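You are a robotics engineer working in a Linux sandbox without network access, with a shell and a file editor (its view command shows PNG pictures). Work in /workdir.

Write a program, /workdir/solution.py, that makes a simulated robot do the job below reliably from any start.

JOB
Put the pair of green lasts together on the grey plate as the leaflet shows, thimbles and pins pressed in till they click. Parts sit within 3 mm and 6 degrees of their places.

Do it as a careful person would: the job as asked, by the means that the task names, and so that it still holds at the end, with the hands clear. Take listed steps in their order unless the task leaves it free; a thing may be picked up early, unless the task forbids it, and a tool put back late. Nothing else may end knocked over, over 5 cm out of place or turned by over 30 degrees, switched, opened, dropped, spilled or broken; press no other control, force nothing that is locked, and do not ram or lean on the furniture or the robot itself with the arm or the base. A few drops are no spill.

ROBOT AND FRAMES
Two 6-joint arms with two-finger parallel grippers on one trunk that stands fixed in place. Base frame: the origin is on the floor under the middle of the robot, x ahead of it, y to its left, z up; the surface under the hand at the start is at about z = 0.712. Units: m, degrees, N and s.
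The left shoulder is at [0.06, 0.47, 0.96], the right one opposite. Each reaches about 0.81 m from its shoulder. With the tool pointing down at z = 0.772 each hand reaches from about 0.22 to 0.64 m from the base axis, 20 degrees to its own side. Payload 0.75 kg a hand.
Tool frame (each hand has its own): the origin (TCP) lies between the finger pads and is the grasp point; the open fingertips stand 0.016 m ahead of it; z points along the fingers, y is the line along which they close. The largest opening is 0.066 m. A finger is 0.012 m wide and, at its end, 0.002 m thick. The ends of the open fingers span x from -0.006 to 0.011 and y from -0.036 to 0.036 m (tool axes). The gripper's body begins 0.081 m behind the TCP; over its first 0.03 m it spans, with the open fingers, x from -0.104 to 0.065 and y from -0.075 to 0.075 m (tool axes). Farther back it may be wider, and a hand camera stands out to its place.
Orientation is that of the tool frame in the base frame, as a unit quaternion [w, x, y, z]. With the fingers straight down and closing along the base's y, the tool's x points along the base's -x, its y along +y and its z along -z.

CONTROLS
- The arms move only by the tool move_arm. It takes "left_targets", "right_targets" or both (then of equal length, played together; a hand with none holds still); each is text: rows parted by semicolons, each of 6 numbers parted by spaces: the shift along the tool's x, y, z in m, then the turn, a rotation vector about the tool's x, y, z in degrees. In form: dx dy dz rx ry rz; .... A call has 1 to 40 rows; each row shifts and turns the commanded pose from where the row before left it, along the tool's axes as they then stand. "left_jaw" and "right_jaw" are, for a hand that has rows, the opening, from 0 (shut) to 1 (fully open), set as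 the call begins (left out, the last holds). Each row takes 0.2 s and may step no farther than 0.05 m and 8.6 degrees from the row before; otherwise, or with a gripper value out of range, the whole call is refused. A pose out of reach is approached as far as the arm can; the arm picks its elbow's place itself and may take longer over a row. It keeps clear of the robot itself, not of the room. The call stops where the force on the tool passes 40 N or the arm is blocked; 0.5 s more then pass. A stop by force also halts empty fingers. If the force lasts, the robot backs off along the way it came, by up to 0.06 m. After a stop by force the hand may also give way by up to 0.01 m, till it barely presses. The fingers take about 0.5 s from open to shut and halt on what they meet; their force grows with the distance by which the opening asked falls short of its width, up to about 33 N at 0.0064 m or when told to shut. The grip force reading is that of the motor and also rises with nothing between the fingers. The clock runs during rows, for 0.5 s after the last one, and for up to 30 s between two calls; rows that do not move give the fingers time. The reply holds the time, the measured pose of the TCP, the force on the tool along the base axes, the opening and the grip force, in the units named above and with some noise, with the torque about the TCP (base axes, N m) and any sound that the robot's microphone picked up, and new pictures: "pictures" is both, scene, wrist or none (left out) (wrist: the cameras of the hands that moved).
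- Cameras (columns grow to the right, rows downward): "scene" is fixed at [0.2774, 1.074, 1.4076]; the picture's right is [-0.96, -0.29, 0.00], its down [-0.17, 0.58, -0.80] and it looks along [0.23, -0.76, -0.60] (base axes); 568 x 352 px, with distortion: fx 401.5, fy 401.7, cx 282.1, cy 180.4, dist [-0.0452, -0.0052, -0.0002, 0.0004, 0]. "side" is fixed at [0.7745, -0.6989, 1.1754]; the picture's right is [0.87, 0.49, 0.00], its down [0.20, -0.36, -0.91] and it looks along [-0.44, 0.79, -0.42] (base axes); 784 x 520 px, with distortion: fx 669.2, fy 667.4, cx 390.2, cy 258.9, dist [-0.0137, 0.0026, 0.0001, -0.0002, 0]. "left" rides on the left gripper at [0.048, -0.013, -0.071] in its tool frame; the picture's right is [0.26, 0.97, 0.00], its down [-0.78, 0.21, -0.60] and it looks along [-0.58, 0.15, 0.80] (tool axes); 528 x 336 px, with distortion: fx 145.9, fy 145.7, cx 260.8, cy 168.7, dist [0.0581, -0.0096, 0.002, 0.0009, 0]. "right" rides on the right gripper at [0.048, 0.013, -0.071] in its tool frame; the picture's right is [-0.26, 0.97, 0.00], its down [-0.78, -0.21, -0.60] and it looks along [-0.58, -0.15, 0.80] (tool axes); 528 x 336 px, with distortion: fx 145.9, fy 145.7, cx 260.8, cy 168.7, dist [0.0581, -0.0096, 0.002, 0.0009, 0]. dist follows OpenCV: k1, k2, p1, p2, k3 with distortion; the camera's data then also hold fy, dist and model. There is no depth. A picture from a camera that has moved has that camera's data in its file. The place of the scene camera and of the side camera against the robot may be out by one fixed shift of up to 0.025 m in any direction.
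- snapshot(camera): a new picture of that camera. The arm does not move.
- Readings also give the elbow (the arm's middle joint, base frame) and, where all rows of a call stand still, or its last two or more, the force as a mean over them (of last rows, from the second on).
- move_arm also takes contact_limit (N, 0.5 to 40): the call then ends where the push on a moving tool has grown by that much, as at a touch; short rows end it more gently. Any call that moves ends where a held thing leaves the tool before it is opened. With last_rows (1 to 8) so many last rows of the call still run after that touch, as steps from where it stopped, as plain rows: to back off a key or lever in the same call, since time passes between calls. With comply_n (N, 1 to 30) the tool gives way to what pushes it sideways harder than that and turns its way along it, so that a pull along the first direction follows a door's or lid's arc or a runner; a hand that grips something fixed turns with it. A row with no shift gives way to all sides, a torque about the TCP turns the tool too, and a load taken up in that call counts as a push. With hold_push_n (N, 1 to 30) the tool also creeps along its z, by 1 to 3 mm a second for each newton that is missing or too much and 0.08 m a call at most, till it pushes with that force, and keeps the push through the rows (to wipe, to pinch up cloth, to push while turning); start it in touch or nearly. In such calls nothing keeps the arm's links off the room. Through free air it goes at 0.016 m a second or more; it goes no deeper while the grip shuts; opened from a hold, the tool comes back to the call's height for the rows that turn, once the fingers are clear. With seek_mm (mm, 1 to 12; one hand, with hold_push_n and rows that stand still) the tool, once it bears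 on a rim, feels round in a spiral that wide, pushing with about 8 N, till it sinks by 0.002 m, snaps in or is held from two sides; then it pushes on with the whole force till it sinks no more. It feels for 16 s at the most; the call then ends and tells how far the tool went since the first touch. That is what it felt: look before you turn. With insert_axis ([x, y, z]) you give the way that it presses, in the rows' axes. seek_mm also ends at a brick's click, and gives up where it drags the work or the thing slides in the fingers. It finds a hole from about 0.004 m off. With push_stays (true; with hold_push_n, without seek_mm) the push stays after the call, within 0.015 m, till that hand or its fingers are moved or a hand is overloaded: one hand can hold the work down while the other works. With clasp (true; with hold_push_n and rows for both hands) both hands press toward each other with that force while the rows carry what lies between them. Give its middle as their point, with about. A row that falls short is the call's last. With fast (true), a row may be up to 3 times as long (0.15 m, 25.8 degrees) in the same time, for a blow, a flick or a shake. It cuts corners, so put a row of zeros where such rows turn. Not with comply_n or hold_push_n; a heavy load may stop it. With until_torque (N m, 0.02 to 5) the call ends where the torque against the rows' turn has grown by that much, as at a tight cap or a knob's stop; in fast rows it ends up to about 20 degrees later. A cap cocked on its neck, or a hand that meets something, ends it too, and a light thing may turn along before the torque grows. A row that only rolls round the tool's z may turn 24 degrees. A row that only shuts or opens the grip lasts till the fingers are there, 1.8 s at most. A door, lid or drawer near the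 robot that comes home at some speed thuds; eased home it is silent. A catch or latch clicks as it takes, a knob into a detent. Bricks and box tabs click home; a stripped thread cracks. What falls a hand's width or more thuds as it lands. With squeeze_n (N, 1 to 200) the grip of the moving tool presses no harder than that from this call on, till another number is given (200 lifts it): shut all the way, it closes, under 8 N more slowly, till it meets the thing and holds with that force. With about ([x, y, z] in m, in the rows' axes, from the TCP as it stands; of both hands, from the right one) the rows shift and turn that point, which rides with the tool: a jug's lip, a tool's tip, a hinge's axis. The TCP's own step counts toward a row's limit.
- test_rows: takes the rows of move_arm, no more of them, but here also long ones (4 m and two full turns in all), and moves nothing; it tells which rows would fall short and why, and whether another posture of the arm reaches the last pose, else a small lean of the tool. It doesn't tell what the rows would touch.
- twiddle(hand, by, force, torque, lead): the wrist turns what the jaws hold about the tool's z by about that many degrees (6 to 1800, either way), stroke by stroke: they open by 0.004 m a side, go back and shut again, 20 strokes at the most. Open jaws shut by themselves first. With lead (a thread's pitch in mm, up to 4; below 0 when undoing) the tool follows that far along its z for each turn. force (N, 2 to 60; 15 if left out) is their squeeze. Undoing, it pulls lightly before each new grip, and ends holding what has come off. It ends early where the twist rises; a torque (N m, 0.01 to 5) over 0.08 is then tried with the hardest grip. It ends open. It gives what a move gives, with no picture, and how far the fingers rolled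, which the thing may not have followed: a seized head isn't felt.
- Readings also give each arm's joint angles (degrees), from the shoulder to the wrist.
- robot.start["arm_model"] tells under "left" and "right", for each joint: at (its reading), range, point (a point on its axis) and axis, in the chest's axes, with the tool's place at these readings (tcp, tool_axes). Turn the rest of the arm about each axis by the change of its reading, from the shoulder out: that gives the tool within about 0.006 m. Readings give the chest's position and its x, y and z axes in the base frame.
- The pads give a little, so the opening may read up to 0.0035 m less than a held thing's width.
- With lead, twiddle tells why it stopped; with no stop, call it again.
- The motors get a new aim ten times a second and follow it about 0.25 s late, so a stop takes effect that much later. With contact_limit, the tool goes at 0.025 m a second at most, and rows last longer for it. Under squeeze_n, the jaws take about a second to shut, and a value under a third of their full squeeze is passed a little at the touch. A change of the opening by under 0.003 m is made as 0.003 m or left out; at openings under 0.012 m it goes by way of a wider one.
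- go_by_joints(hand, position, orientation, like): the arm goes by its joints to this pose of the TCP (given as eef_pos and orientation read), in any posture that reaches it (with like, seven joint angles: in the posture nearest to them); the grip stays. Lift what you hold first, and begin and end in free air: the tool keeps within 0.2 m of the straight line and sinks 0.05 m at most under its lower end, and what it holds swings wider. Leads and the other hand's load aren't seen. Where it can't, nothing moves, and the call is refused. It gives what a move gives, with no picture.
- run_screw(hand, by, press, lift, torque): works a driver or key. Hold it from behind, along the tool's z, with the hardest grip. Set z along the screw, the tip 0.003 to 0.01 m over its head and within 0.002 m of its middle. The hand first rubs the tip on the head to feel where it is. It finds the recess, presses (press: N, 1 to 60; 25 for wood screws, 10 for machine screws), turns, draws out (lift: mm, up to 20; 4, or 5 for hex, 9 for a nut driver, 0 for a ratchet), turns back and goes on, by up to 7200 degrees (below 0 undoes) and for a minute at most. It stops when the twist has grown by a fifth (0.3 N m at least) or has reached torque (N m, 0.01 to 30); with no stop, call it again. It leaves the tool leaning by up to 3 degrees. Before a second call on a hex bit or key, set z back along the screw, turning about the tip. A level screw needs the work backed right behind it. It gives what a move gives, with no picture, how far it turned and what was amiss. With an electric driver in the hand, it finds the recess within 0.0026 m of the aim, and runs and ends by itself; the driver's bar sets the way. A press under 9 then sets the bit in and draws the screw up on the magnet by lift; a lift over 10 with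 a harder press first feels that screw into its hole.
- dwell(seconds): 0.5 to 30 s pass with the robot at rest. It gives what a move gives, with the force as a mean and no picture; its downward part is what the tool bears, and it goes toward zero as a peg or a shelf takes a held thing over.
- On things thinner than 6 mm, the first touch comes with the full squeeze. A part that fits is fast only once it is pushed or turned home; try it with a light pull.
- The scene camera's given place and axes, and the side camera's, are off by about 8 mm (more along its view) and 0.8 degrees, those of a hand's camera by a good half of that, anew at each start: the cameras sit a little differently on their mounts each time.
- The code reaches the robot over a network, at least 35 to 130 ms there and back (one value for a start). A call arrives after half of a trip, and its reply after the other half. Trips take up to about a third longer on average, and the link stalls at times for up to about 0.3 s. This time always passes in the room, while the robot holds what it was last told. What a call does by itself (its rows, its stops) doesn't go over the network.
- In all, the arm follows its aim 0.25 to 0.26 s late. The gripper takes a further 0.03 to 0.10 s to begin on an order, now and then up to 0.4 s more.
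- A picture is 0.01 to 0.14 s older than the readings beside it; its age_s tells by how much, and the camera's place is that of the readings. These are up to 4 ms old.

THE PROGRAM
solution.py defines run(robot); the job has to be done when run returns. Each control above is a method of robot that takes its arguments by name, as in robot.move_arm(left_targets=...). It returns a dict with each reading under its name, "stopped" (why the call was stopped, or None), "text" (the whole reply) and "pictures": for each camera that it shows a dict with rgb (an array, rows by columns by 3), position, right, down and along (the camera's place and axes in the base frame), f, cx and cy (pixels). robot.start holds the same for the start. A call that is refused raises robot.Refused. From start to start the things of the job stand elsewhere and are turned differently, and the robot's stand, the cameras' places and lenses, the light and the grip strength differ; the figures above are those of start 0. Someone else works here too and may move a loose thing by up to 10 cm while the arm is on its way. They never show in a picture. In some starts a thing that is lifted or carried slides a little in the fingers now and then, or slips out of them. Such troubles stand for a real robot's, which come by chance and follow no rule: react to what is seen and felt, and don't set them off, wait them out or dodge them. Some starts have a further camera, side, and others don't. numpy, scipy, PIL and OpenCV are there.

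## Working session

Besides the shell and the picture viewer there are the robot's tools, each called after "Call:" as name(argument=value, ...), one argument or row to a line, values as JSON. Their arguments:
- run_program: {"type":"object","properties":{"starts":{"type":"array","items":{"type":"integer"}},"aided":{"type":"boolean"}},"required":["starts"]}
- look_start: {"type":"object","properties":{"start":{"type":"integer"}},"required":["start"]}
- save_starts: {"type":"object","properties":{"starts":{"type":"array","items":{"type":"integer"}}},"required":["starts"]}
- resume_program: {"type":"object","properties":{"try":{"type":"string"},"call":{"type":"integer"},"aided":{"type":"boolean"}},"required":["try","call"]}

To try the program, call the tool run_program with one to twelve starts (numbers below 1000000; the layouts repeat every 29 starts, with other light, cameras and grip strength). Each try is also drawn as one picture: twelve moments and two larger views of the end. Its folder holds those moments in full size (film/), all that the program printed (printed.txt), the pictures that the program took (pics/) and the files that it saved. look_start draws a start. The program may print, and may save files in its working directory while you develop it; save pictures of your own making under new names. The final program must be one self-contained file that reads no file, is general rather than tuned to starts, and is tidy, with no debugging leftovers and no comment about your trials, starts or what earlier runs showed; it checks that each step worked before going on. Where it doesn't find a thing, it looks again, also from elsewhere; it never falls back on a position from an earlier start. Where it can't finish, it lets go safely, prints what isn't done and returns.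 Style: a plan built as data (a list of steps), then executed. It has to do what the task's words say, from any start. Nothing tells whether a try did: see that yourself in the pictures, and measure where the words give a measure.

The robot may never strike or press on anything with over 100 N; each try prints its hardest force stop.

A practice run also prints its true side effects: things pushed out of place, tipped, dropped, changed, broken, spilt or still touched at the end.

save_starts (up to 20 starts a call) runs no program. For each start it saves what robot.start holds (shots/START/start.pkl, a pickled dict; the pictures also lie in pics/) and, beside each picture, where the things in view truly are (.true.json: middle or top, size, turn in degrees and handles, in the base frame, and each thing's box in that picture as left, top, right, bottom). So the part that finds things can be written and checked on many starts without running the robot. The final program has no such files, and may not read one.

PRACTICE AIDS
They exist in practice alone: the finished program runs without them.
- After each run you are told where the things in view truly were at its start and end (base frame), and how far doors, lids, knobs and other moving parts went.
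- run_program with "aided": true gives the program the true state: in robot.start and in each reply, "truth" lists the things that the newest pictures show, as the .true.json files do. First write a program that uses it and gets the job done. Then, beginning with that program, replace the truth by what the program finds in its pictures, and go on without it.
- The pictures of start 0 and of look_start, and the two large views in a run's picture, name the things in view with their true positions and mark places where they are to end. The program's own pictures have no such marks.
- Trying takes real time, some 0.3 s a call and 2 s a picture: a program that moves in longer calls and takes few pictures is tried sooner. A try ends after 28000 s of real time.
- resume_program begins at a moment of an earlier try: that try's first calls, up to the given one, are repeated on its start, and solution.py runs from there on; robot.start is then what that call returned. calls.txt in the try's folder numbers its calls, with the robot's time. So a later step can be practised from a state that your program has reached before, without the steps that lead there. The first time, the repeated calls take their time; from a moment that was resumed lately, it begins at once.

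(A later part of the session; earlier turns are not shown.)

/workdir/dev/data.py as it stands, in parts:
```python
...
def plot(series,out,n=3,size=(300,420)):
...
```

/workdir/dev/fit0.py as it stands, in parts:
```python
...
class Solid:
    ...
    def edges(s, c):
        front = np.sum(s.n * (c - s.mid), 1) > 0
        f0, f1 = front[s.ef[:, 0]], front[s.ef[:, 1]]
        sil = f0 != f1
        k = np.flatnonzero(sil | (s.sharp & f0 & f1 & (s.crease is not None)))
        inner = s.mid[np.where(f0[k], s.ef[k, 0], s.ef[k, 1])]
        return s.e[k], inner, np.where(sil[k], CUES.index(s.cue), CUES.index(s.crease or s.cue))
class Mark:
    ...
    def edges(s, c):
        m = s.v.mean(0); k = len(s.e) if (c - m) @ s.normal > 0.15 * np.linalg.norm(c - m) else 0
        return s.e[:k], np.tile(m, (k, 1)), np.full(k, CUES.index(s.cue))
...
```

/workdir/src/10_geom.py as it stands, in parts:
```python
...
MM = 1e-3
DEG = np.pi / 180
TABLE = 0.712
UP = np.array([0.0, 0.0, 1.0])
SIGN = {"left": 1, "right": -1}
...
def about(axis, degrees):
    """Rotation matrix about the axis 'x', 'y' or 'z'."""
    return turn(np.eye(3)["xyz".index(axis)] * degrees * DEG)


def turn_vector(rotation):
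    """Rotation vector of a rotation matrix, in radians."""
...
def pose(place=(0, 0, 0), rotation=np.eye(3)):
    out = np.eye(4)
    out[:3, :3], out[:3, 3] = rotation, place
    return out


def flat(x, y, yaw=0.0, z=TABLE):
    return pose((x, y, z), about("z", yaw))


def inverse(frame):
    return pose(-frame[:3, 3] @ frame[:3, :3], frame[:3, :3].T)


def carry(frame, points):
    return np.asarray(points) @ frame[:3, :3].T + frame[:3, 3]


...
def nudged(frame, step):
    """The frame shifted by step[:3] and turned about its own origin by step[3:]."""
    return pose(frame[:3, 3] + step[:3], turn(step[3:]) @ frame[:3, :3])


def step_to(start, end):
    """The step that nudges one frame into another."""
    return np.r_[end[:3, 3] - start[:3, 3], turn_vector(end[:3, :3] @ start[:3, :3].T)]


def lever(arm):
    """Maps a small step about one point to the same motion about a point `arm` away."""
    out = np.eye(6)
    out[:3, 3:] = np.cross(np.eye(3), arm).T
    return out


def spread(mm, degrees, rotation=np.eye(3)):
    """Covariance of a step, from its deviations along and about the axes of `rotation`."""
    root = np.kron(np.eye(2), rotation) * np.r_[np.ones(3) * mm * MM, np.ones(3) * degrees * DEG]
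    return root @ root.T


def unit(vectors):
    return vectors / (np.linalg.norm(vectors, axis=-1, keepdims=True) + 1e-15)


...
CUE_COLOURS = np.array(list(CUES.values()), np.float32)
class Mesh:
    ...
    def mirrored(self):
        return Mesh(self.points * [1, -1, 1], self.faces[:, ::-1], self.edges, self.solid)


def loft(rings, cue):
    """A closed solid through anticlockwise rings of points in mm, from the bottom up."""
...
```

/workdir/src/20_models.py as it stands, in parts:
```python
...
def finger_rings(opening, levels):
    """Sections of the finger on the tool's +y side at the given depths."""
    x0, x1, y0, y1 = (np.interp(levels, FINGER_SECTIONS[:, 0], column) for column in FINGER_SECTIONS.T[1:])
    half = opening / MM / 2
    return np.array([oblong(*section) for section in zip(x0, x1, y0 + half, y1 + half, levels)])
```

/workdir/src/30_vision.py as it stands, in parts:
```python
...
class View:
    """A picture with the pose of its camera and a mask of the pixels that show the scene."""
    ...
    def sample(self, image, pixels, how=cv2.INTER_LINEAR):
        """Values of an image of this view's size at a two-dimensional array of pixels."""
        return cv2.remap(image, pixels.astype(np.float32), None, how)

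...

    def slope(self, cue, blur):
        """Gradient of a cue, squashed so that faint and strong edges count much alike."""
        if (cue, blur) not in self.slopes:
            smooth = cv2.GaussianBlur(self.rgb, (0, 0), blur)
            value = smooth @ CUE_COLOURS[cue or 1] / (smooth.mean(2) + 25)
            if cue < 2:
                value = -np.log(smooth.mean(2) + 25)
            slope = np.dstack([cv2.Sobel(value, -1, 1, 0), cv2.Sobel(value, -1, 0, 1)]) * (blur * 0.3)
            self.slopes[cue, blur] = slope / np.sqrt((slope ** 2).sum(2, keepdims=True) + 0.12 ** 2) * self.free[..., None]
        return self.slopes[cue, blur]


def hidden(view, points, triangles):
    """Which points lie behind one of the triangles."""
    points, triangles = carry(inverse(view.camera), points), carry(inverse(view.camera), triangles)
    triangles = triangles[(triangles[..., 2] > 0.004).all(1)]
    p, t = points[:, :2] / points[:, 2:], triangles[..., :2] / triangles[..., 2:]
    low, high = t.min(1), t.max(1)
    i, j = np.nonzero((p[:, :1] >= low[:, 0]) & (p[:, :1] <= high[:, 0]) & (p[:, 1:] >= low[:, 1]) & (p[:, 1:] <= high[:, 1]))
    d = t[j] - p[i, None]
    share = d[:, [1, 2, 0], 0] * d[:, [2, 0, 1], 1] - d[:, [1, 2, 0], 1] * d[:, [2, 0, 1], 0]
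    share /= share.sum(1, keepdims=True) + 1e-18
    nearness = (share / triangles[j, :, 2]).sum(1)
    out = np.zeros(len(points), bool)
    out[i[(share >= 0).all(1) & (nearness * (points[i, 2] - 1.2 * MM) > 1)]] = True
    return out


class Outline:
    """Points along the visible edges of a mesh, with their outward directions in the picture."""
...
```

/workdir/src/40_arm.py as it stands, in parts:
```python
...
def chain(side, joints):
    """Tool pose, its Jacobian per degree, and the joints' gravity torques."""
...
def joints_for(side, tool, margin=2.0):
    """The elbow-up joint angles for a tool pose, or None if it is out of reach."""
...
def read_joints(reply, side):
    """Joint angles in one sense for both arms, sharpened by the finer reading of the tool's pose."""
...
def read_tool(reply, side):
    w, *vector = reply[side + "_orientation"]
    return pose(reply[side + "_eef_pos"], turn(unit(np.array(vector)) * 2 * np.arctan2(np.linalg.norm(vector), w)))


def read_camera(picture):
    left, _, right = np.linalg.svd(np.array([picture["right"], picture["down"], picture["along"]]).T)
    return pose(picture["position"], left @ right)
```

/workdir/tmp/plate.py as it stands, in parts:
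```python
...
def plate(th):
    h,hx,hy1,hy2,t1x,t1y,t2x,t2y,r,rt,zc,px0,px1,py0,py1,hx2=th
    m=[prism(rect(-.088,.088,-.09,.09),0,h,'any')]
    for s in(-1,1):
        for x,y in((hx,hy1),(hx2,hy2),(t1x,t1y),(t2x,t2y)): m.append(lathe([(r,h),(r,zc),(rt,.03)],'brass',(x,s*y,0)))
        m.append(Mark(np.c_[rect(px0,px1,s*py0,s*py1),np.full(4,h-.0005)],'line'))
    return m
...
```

View /workdir/tmp/a.png

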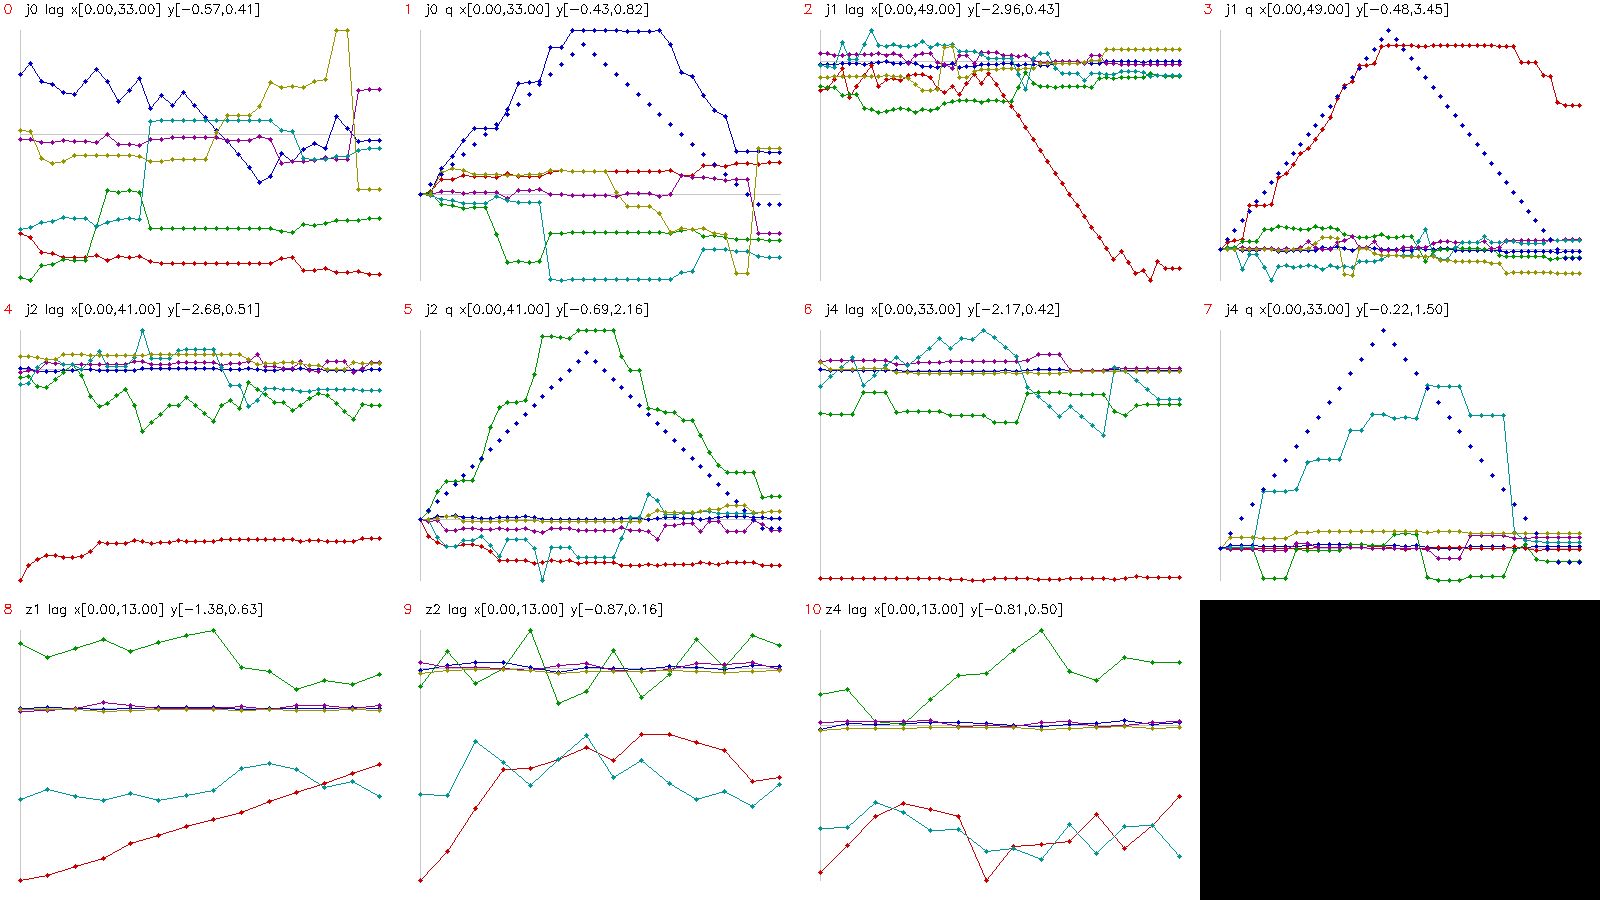

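```bash
cd /workdir; cat > tmp/t.py <<'E'
exec(open('/workdir/dev/lib.py').read())
S=[]; R={j:[] for j in range(6)}
for run in('009_start0','009_start11'):
  L=pickle.load(open(f'runs/{run}/log.pkl','rb'))
  for a,b in zip(L,L[1:]):
    if a[0]!=b[0] or b[1] in('wait',): continue
    t=chain(b[0],b[3])[2]
    for j in range(6):
        d=b[3][j]-a[3][j]; da=b[2][j]-a[2][j]
        if abs(d)>.12 and d*da>0 and abs(da)>.08: R[j].append((run=='009_start11',b[0]=='right',np.sign(d),t[j],b[2][j]-b[3][j],b[1]=='far'))
for j in range(6):
    A=np.array(R[j],float)
    for st in(0,1):
      for sd in(0,1):
        o=f'j{j} start{st} side{sd}'
        for s in(1,-1):
            B=A[(A[:,0]==st)&(A[:,1]==sd)&(A[:,2]==s)]
            if len(B)<4: continue
            c=np.linalg.lstsq(np.c_[np.ones(len(B)),B[:,3]],B[:,4],rcond=None)[0] if j in(1,2,4) else [B[:,4].mean(),0]
            o+=f'  dir{s:+d} n{len(B)} mean {B[:,4].mean():.2f} sd {B[:,4].std():.2f} fit {c[0]:.2f}+{c[1]:.2f}t res {(B[:,4]-c[0]-c[1]*B[:,3]).std():.2f}'
        print(o)
    if j in(1,2,4): S.append((f'j{j}',[(A[(A[:,2]==s)&(A[:,0]==st),3],A[(A[:,2]==s)&(A[:,0]==st),4],0) for s in(1,-1) for st in(0,1)]))
plot(S,'tmp/a.png',3,(350,450))
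E
python3 tmp/t.py
```

```text
j0 start0 side0  dir+1 n17 mean 0.17 sd 0.14 fit 0.17+0.00t res 0.14  dir-1 n19 mean -0.23 sd 0.13 fit -0.23+0.00t res 0.13
j0 start0 side1  dir+1 n18 mean 0.17 sd 0.11 fit 0.17+0.00t res 0.11  dir-1 n14 mean -0.21 sd 0.12 fit -0.21+0.00t res 0.12
j0 start1 side0  dir+1 n13 mean 0.09 sd 0.10 fit 0.09+0.00t res 0.10  dir-1 n16 mean -0.15 sd 0.08 fit -0.15+0.00t res 0.08
j0 start1 side1  dir+1 n15 mean 0.11 sd 0.06 fit 0.11+0.00t res 0.06  dir-1 n11 mean -0.18 sd 0.12 fit -0.18+0.00t res 0.12
j1 start0 side0  dir+1 n43 mean -0.15 sd 0.19 fit -0.06+-0.01t res 0.19  dir-1 n34 mean -2.23 sd 0.31 fit -1.14+-0.16t res 0.19
j1 start0 side1  dir+1 n39 mean -0.13 sd 0.17 fit 0.35+-0.06t res 0.16  dir-1 n27 mean -2.51 sd 0.46 fit -0.30+-0.29t res 0.16
j1 start1 side0  dir+1 n43 mean -0.18 sd 0.16 fit 0.49+-0.10t res 0.10  dir-1 n34 mean -2.44 sd 0.32 fit -1.01+-0.21t res 0.11
j1 start1 side1  dir+1 n45 mean -0.33 sd 0.13 fit 0.17+-0.06t res 0.11  dir-1 n32 mean -2.42 sd 0.36 fit -0.53+-0.25t res 0.10
j2 start0 side0  dir+1 n44 mean 0.07 sd 0.33 fit 2.43+-0.64t res 0.31  dir-1 n27 mean -0.68 sd 0.28 fit 0.93+-0.43t res 0.27
j2 start0 side1  dir+1 n36 mean 0.08 sd 0.19 fit -0.20+0.07t res 0.19  dir-1 n29 mean -0.69 sd 0.36 fit -0.28+-0.11t res 0.36
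j2 start1 side0  dir+1 n41 mean 0.26 sd 0.18 fit -0.74+0.27t res 0.17  dir-1 n26 mean -0.78 sd 0.12 fit 0.05+-0.22t res 0.11
j2 start1 side1  dir+1 n37 mean 0.17 sd 0.19 fit 0.66+-0.13t res 0.18  dir-1 n34 mean -0.60 sd 0.15 fit 0.27+-0.22t res 0.14
j3 start0 side0  dir+1 n19 mean 0.13 sd 0.16 fit 0.13+0.00t res 0.16  dir-1 n20 mean 0.02 sd 0.13 fit 0.02+0.00t res 0.13
j3 start0 side1  dir+1 n20 mean 0.08 sd 0.18 fit 0.08+0.00t res 0.18  dir-1 n19 mean 0.08 sd 0.24 fit 0.08+0.00t res 0.24
j3 start1 side0  dir+1 n20 mean 0.16 sd 0.19 fit 0.16+0.00t res 0.19  dir-1 n22 mean 0.05 sd 0.22 fit 0.05+0.00t res 0.22
j3 start1 side1  dir+1 n17 mean 0.05 sd 0.13 fit 0.05+0.00t res 0.13  dir-1 n21 mean -0.03 sd 0.20 fit -0.03+0.00t res 0.20
j4 start0 side0  dir+1 n35 mean 0.18 sd 0.26 fit 0.14+0.24t res 0.26  dir-1 n53 mean -0.25 sd 0.25 fit -0.17+-0.52t res 0.24
j4 start0 side1  dir+1 n35 mean 0.07 sd 0.29 fit 0.15+-0.43t res 0.28  dir-1 n51 mean -0.27 sd 0.19 fit -0.20+-0.31t res 0.18
j4 start1 side0  dir+1 n37 mean 0.15 sd 0.17 fit 0.25+-0.76t res 0.14  dir-1 n55 mean -0.29 sd 0.20 fit -0.28+-0.05t res 0.20
j4 start1 side1  dir+1 n36 mean 0.16 sd 0.16 fit 0.23+-0.42t res 0.15  dir-1 n49 mean -0.41 sd 0.22 fit -0.33+-0.37t res 0.20
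j5 start0 side0  dir+1 n27 mean 0.13 sd 0.22 fit 0.13+0.00t res 0.22  dir-1 n30 mean -0.23 sd 0.23 fit -0.23+0.00t res 0.23
j5 start0 side1  dir+1 n29 mean 0.16 sd 0.32 fit 0.16+0.00t res 0.32  dir-1 n28 mean -0.20 sd 0.21 fit -0.20+0.00t res 0.21
j5 start1 side0  dir+1 n21 mean 0.04 sd 0.24 fit 0.04+0.00t res 0.24  dir-1 n30 mean -0.13 sd 0.29 fit -0.13+0.00t res 0.29
j5 start1 side1  dir+1 n25 mean 0.06 sd 0.19 fit 0.06+0.00t res 0.19  dir-1 n23 mean -0.16 sd 0.17 fit -0.16+0.00t res 0.17
```

View /workdir/tmp/a.png

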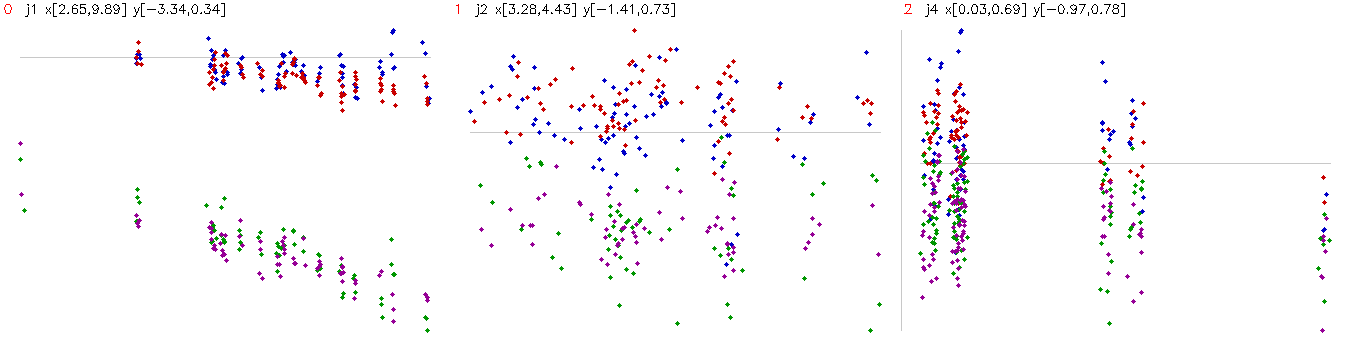

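```bash
cd /workdir; df -h . | tail -1; ls runs/006_start11 runs/006_start11/pics | head -20; head -5 runs/010_start0/calls.txt
cat > src/00_head.py <<'E'
"""Assembles a pair of two-part shoe lasts on their pairing plate.

The hand cameras find every part by its outline. One filter keeps the poses of all parts and the
calibration of both arms, so that each part is brought to its seat as seen in the same picture.
The job itself is the list PLAN at the end.
"""
E
cat >> src/30_vision.py <<'E'


# ---------------------------------------------------------------- finding things anywhere on the bench

def plan_view(mesh, rest):
    """Points, outward directions and cues of a mesh's outline as seen from straight above."""
    blank = {"rgb": np.zeros((420, 420, 3)), "f": 1500, "cx": 210, "cy": 210}
    line = Outline(View(blank, pose(UP, about("x", 180))), mesh, rest)
    pick = np.unique(np.linspace(0, len(line.cues) - 1, 110).astype(int))
    return line.points[pick], (line.across[pick] * [1, -1]) @ [1, 1j], line.cues[pick]


class Chart:
    """The edges of several pictures, laid out on level planes over a stretch of the bench."""

    def __init__(self, views, low, high, cell):
        self.views, self.low, self.cell, self.layers = views, np.array(low), cell, {}
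        self.grid = np.stack(np.meshgrid(*[np.arange(a, b, cell) for a, b in zip(low, high)], indexing="ij"), -1)

    def layer(self, cue, level):
        """Edge directions as complex numbers; their angles are doubled where the cue has no sense."""
        if (cue, level) not in self.layers:
            points = np.dstack([self.grid, np.full(self.grid.shape[:2], TABLE + level)]).astype(np.float32)
            total, weights = 0, 0
            for view in self.views:
                pixels, ray = view.pixels(points), points - view.camera[:3, 3]
                weight = cv2.erode(view.sample(view.free, pixels, cv2.INTER_NEAREST), np.ones((5, 5))) * unit(ray)[..., 2] ** 4
                slope = squashed_slope(view.sample(view.rgb, pixels), cue, 1.0).view(np.complex64)[..., 0]
                slope = 1j * slope.conj()
                total, weights = total + weight * (slope if cue else slope ** 2), weights + weight
            self.layers[cue, level] = (total / np.maximum(weights, 0.15)).astype(np.complex64)
        return self.layers[cue, level]

    def candidates(self, mesh, rest, count, arc=360):
        """The poses at which the outline of a mesh, resting as in `rest`, best agrees with the edges."""
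        points, outward, cues = plan_view(mesh, rest)
        spots = points[:, :2] @ [1, 1j] / self.cell
        border = int(np.abs(spots).max()) + 2
        keys = [(cue, round(z / (3 * self.cell)) * 3 * self.cell) for cue, z in zip(cues, points[:, 2])]
        layers = {key: np.pad(self.layer(*key), border) for key in set(keys)}
        weights = np.bincount(cues)[cues] ** -0.5
        yaws = np.linspace(0, arc, int(arc * DEG * border / 2.5), endpoint=False)
        rows, columns = self.grid.shape[:2]
        best, best_yaw = np.full((rows, columns), -9.0), np.zeros((rows, columns))
        for yaw in yaws:
            spin, score = np.exp(1j * yaw * DEG), np.zeros((rows, columns), np.complex64)
            for spot, out, key, weight in zip(spots * spin, outward * spin, keys, weights / weights.sum()):
                i, j = border + round(spot.real), border + round(spot.imag)
                score += layers[key][i:i + rows, j:j + columns] * np.complex64(weight * (-out if key[0] else out ** 2).conjugate())
            best_yaw[score.real > best] = yaw
            best = np.maximum(best, score.real)
        found = []
        for _ in range(count):
            i, j = np.unravel_index(best.argmax(), best.shape)
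            found.append((float(best[i, j]), flat(*self.grid[i, j], best_yaw[i, j]) @ rest))
            best[np.linalg.norm(self.grid - self.grid[i, j], axis=2) < 18 * MM] = -9
        return found
E
python3 - <<'E'
s=open('/workdir/src/30_vision.py').read()
a=s.index('    def slope(self, cue, blur):'); b=s.index('def hidden(')
s=s[:a]+'''    def slope(self, cue, blur):
        if (cue, blur) not in self.slopes:
            self.slopes[cue, blur] = squashed_slope(self.rgb, cue, blur) * self.free[..., None]
        return self.slopes[cue, blur]


def squashed_slope(rgb, cue, blur):
    """Gradient of a cue, squashed so that faint and strong edges count much alike."""
    smooth = cv2.GaussianBlur(rgb, (0, 0), blur)
    light = smooth.mean(2) + 25
    value = smooth @ CUE_COLOURS[cue] / light if cue > 1 else -np.log(light)
    slope = np.dstack([cv2.Sobel(value, -1, 1, 0), cv2.Sobel(value, -1, 0, 1)]) * (blur * 0.3)
    return slope / np.sqrt((slope ** 2).sum(2, keepdims=True) + 0.12 ** 2)


'''+s[b:]
open('/workdir/src/30_vision.py','w').write(s)
E
cat > src/35_belief.py <<'E'


# ---------------------------------------------------------------- what is believed, and how firmly

class Belief:
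    """The joint doubt of all estimates, kept as in an extended Kalman filter."""

    def __init__(self):
        self.estimates, self.doubt = [], np.zeros((0, 0))

    def rates(self, terms):
        """One matrix from pairs of an estimate and its effect on what is observed."""
        out = np.zeros((6, len(self.doubt)))
        for estimate, effect in terms:
            out[:, estimate.slot] += effect
        return out

    def learn(self, rates, before, step, after):
        """Takes in an observation that moved by `step` while its doubt shrank from `before` to `after`."""
        gain = self.doubt @ rates.T @ np.linalg.inv(before)
        self.doubt = self.doubt - gain @ (before - after) @ gain.T
        self.doubt = (self.doubt + self.doubt.T) / 2
        for estimate in self.estimates:
            change = gain[estimate.slot] @ step
            estimate.value = nudged(estimate.value, change) if estimate.value.ndim == 2 else estimate.value + change


class Estimate:
    """Six uncertain numbers: a pose, or one number for each joint."""

    def __init__(self, belief, value, doubt):
        self.belief, self.slot = belief, slice(len(belief.doubt), len(belief.doubt) + 6)
        belief.estimates.append(self)
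        belief.doubt = np.pad(belief.doubt, (0, 6))
        self.reset(value, doubt)

    def reset(self, value, doubt):
        self.value = value
        self.loosen(doubt, 0)

    def loosen(self, doubt, keep=1.0):
        """Adds fresh doubt, keeping only a share of the old."""
        self.belief.doubt[self.slot] *= keep
        self.belief.doubt[:, self.slot] *= keep
        self.belief.doubt[self.slot, self.slot] += doubt

    @property
    def doubt(self):
        return self.belief.doubt[self.slot, self.slot]
E
cat > src/45_hand.py <<'E'


# ---------------------------------------------------------------- the hand's shape

WIDEST = 0.066
FINGERTIP = np.array([4.1, 0, 16.45]) * MM
HAND_BOXES = [((-22, 36), (-75, 75), (-110, -81)), ((-111, -60), (-22, 22), (-135, -95)),
              ((44, 66), (-25, 25), (-90, -70)), ((-50, 50), (-45, 45), (-230, -125))]
HAND_BODY = np.concatenate([np.stack(np.meshgrid(*[np.linspace(a, b, (b - a) // 13 + 2) for a, b in spans]), -1).reshape(-1, 3)
                            for spans in HAND_BOXES]) * MM


def hand_points(opening):
    """Points all over the hand, in the tool's frame."""
    rings = finger_rings(opening, [16.45, 13, 9, 4, -2, -10, -19, -29, -40, -50, -57, -68])
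    finger = np.linspace(rings, np.roll(rings, 1, 1), 3, endpoint=False).reshape(-1, 3) * MM
    return np.r_[finger, finger * [1, -1, 1], HAND_BODY]


def fingers_mesh(opening):
    """Both fingers, with only those edges that are straight on the real ones."""
    finger = loft(finger_rings(opening, [-48, -12, 16.45]), "dark")
    x, _, z = finger.points[finger.edges[:, :2]].mean(1).T / MM
    finger.edges = finger.edges[(z > -47) & ((z > -11) | (x < 0))]
    return finger + finger.mirrored()


def mask_fingers(view, tool, opening):
    rings = finger_rings(opening, np.linspace(-68, 16.45, 26)) * MM
    covered = np.zeros_like(view.free)
    for sign in (1, -1):
        pixels = view.pixels(carry(tool, rings * [1, sign, 1])).round().astype(np.int32)
        for near, far in zip(pixels, pixels[1:]):
            cv2.fillConvexPoly(covered, cv2.convexHull(np.r_[near, far]), 1)
    covered[int(0.8 * len(covered)):] = 1
    view.free[cv2.dilate(covered, np.ones((5, 5))) > 0] = 0
    view.slopes.clear()


# ---------------------------------------------------------------- moving an arm

OFFSET_DOUBT = np.diag([1.5, 1.5, 1.5, 2.0, 2.0, 2.0]) ** 2
SLACK_DOUBT = np.diag([0.1, 0.12, 0.15, 0.2, 0.2, 0.2]) ** 2
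# How far a joint's aim runs ahead of the joint, going up and going down: degrees, and degrees per N m of load.
LAG = np.array([[0.14, 0.25, 0.15, 0.08, 0.17, 0.1], [-0.19, -0.65, -0.7, -0.03, -0.25, -0.17]])
LAG_PER_LOAD = np.array([[0, -0.065, 0, 0, -0.3, 0], [0, -0.245, 0, 0, -0.3, 0]])


class Setback(Exception):
    """Something did not go as planned."""


class Arm:
    """One arm, with its calibration; all poses are those of the true tool, not of its readings."""

    def __init__(self, robot, side, belief):
        self.robot, self.side, self.held = robot, side, None
        self.joints = self.aim = read_joints(robot.start, side)
        self.offsets = Estimate(belief, np.zeros(6), OFFSET_DOUBT)
        self.slack = Estimate(belief, np.zeros(6), SLACK_DOUBT)
        mount = inverse(read_tool(robot.start, side)) @ read_camera(robot.start["pictures"][side])
        self.mount = Estimate(belief, mount, spread(4, 0.4))
        self.extra_lag, self.tints = np.zeros((2, 6)), []
        self.home = pose((0.27, 0.36 * SIGN[side], 1.0), about("y", 180))
        self.read(robot.start)

    @property
    def angles(self):
        return self.joints + self.offsets.value + self.slack.value

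    @property
    def tool(self):
        return chain(self.side, self.angles)[0]

    @property
    def camera(self):
        return self.tool @ self.mount.value

    def effects(self, point):
        """How errors in the joints move a point that rides with the tool."""
        tool, jacobian, _ = chain(self.side, self.angles)
        return [(estimate, lever(point - tool[:3, 3]) @ jacobian) for estimate in (self.offsets, self.slack)]

    def read(self, reply):
        joints = read_joints(reply, self.side)
        keep = np.exp(-np.abs(joints - self.joints).sum() / 150)
        self.slack.value = self.slack.value * keep
        self.slack.loosen(SLACK_DOUBT * (1 - keep ** 2), keep)
        self.joints, self.opening, self.reply = joints, reply[self.side + "_opening"], reply

    def picture(self):
        reply = self.robot.snapshot(camera=self.side)
        self.read(reply)
        picture = reply["pictures"][self.side]
        pixels = picture["rgb"][:120:3, ::3].reshape(-1, 3).astype(float)
        pixels = pixels[(pixels.max(1) < 250) & (np.ptp(pixels, axis=1) < 0.3 * pixels.max(1))]
        if len(pixels) > 100 and len(self.tints) < 12:
            self.tints.append(np.median(pixels[pixels.sum(1) >= np.median(pixels.sum(1))], 0))
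        tint = np.mean(self.tints or [np.ones(3)], 0)
        return View(picture, self.camera, tint.mean() / tint)

    def lags(self, joints):
        return LAG + LAG_PER_LOAD * chain(self.side, joints)[2] + self.extra_lag

    def send(self, aims, opening=None, still=0, **options):
        """Commands the arm through a list of joint aims."""
        poses, last = [chain(self.side, self.aim)[0]], self.aim
        for aim in aims:
            change = step_to(poses[-1], chain(self.side, aim)[0])
            count = max(np.linalg.norm(change[:3]) / 0.035, np.linalg.norm(change[3:]) / DEG / 7, np.abs(aim - last).max() / 7)
            poses += [chain(self.side, between)[0] for between in np.linspace(last, aim, int(count) + 2)[1:]]
            last = aim
        steps = [inverse(a) @ b for a, b in zip(poses, poses[1:])] + [np.eye(4)] * still
        rows = [" ".join(f"{v:.7f}" for v in np.r_[step[:3, 3], turn_vector(step[:3, :3]) / DEG]) for step in steps]
        if opening is not None:
            options[self.side + "_jaw"] = float(np.clip(opening / WIDEST, 0, 1))
        for first in range(0, len(rows), 40):
            self.read(self.robot.move_arm(**{self.side + "_targets": "; ".join(rows[first:first + 40])}, **options))
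            if self.reply["stopped"]:
                self.aim = self.joints
                raise Setback(f"the {self.side} arm was stopped: {self.reply['stopped']}")
        self.aim = last

    def follow(self, path, opening=None):
        """Moves through true joint angles, each joint's aim leading it by what its friction takes."""
        aims, start = [], self.joints
        here, lead, way = start, self.aim - start, np.zeros(6)
        for angles in path:
            goal = angles - self.angles + start
            way = np.where(np.abs(goal - here) > 0.05, np.sign(goal - here), 0)
            rising, falling = self.lags(goal)
            usual = np.where(way > 0, rising, falling)
            usual = np.where((lead - usual) * way > 0, (lead + usual) / 2, usual) if len(path) == 1 else usual
            wanted = np.where(way == 0, lead, usual)
            if np.abs(wanted - lead).max() > 0.6:
                aims.append(here + wanted)
            aims.append(goal + wanted)
            here, lead = goal, wanted
        self.send(aims, opening, still=int(np.abs(here - start).max() > 3))
        return way

    def step(self, tool, point=np.zeros(3), free=True):
        """One correction toward a pose, mainly of the place of a point given in the tool's frame."""
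        now, jacobian, _ = chain(self.side, self.angles)
        weights = np.r_[1, 1, 0.6, [0.03] * 3]
        effect = lever(now[:3, :3] @ point) @ jacobian * weights[:, None]
        miss = step_to(now @ pose(point), tool @ pose(point)) * weights
        change = np.linalg.solve(effect.T @ effect + (0.15 * MM) ** 2 * np.eye(6), effect.T @ miss)
        start = self.joints
        way = self.follow([self.angles + change])
        if free:
            surplus = self.aim - self.joints - self.lags(self.joints)
            self.extra_lag += 0.15 * np.clip(surplus, -0.6, 0.6) * [way > 0, way < 0] * (np.abs(self.joints - start) > 0.03)

    def miss(self, tool, point=np.zeros(3)):
        """The step that a point of the tool still has to make to a pose."""
        return step_to(self.tool @ pose(point), tool @ pose(point))

    def settle(self, tool, point=np.zeros(3), across=0.7 * MM, along=1.2 * MM, tries=8):
        for _ in range(tries):
            miss = self.miss(tool, point)
            if np.hypot(*miss[:2]) < across and abs(miss[2]) < along and np.linalg.norm(miss[3:]) < 1.0 * DEG:
                return True
            self.step(tool, point)
        return False

    def grip(self, opening):
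        self.send([], opening, still=3)

    def go_home(self):
        """Goes to the resting pose by the joints, which also makes the aim exactly known."""
        self.aim = joints_for(self.side, self.home)
        like = np.insert(self.aim * np.where([1, 0, 0, 1, 0, 1], -SIGN[self.side], 1), 2, 0)
        self.read(self.robot.go_by_joints(hand=self.side, position=self.home[:3, 3].tolist(), orientation=[0, 0, 1, 0],
                                          like=like.tolist()))
E
```

```text
/dev/vda        252G  1.9G   80G   3% /
runs/006_start11:
calls.txt
film
film.png
log.pkl
pics
printed.txt
solution.py

runs/006_start11/pics:
000_left.json
000_left.png
000_right.json
000_right.png
000_scene.json
000_scene.png
000_side.json
000_side.png
002_left.json
002_left.png
1 1.6 s go_by_joints
2 2.9 s go_by_joints
3 3.7 s move_arm
4 4.4 s move_arm
5 5.2 s move_arm
```

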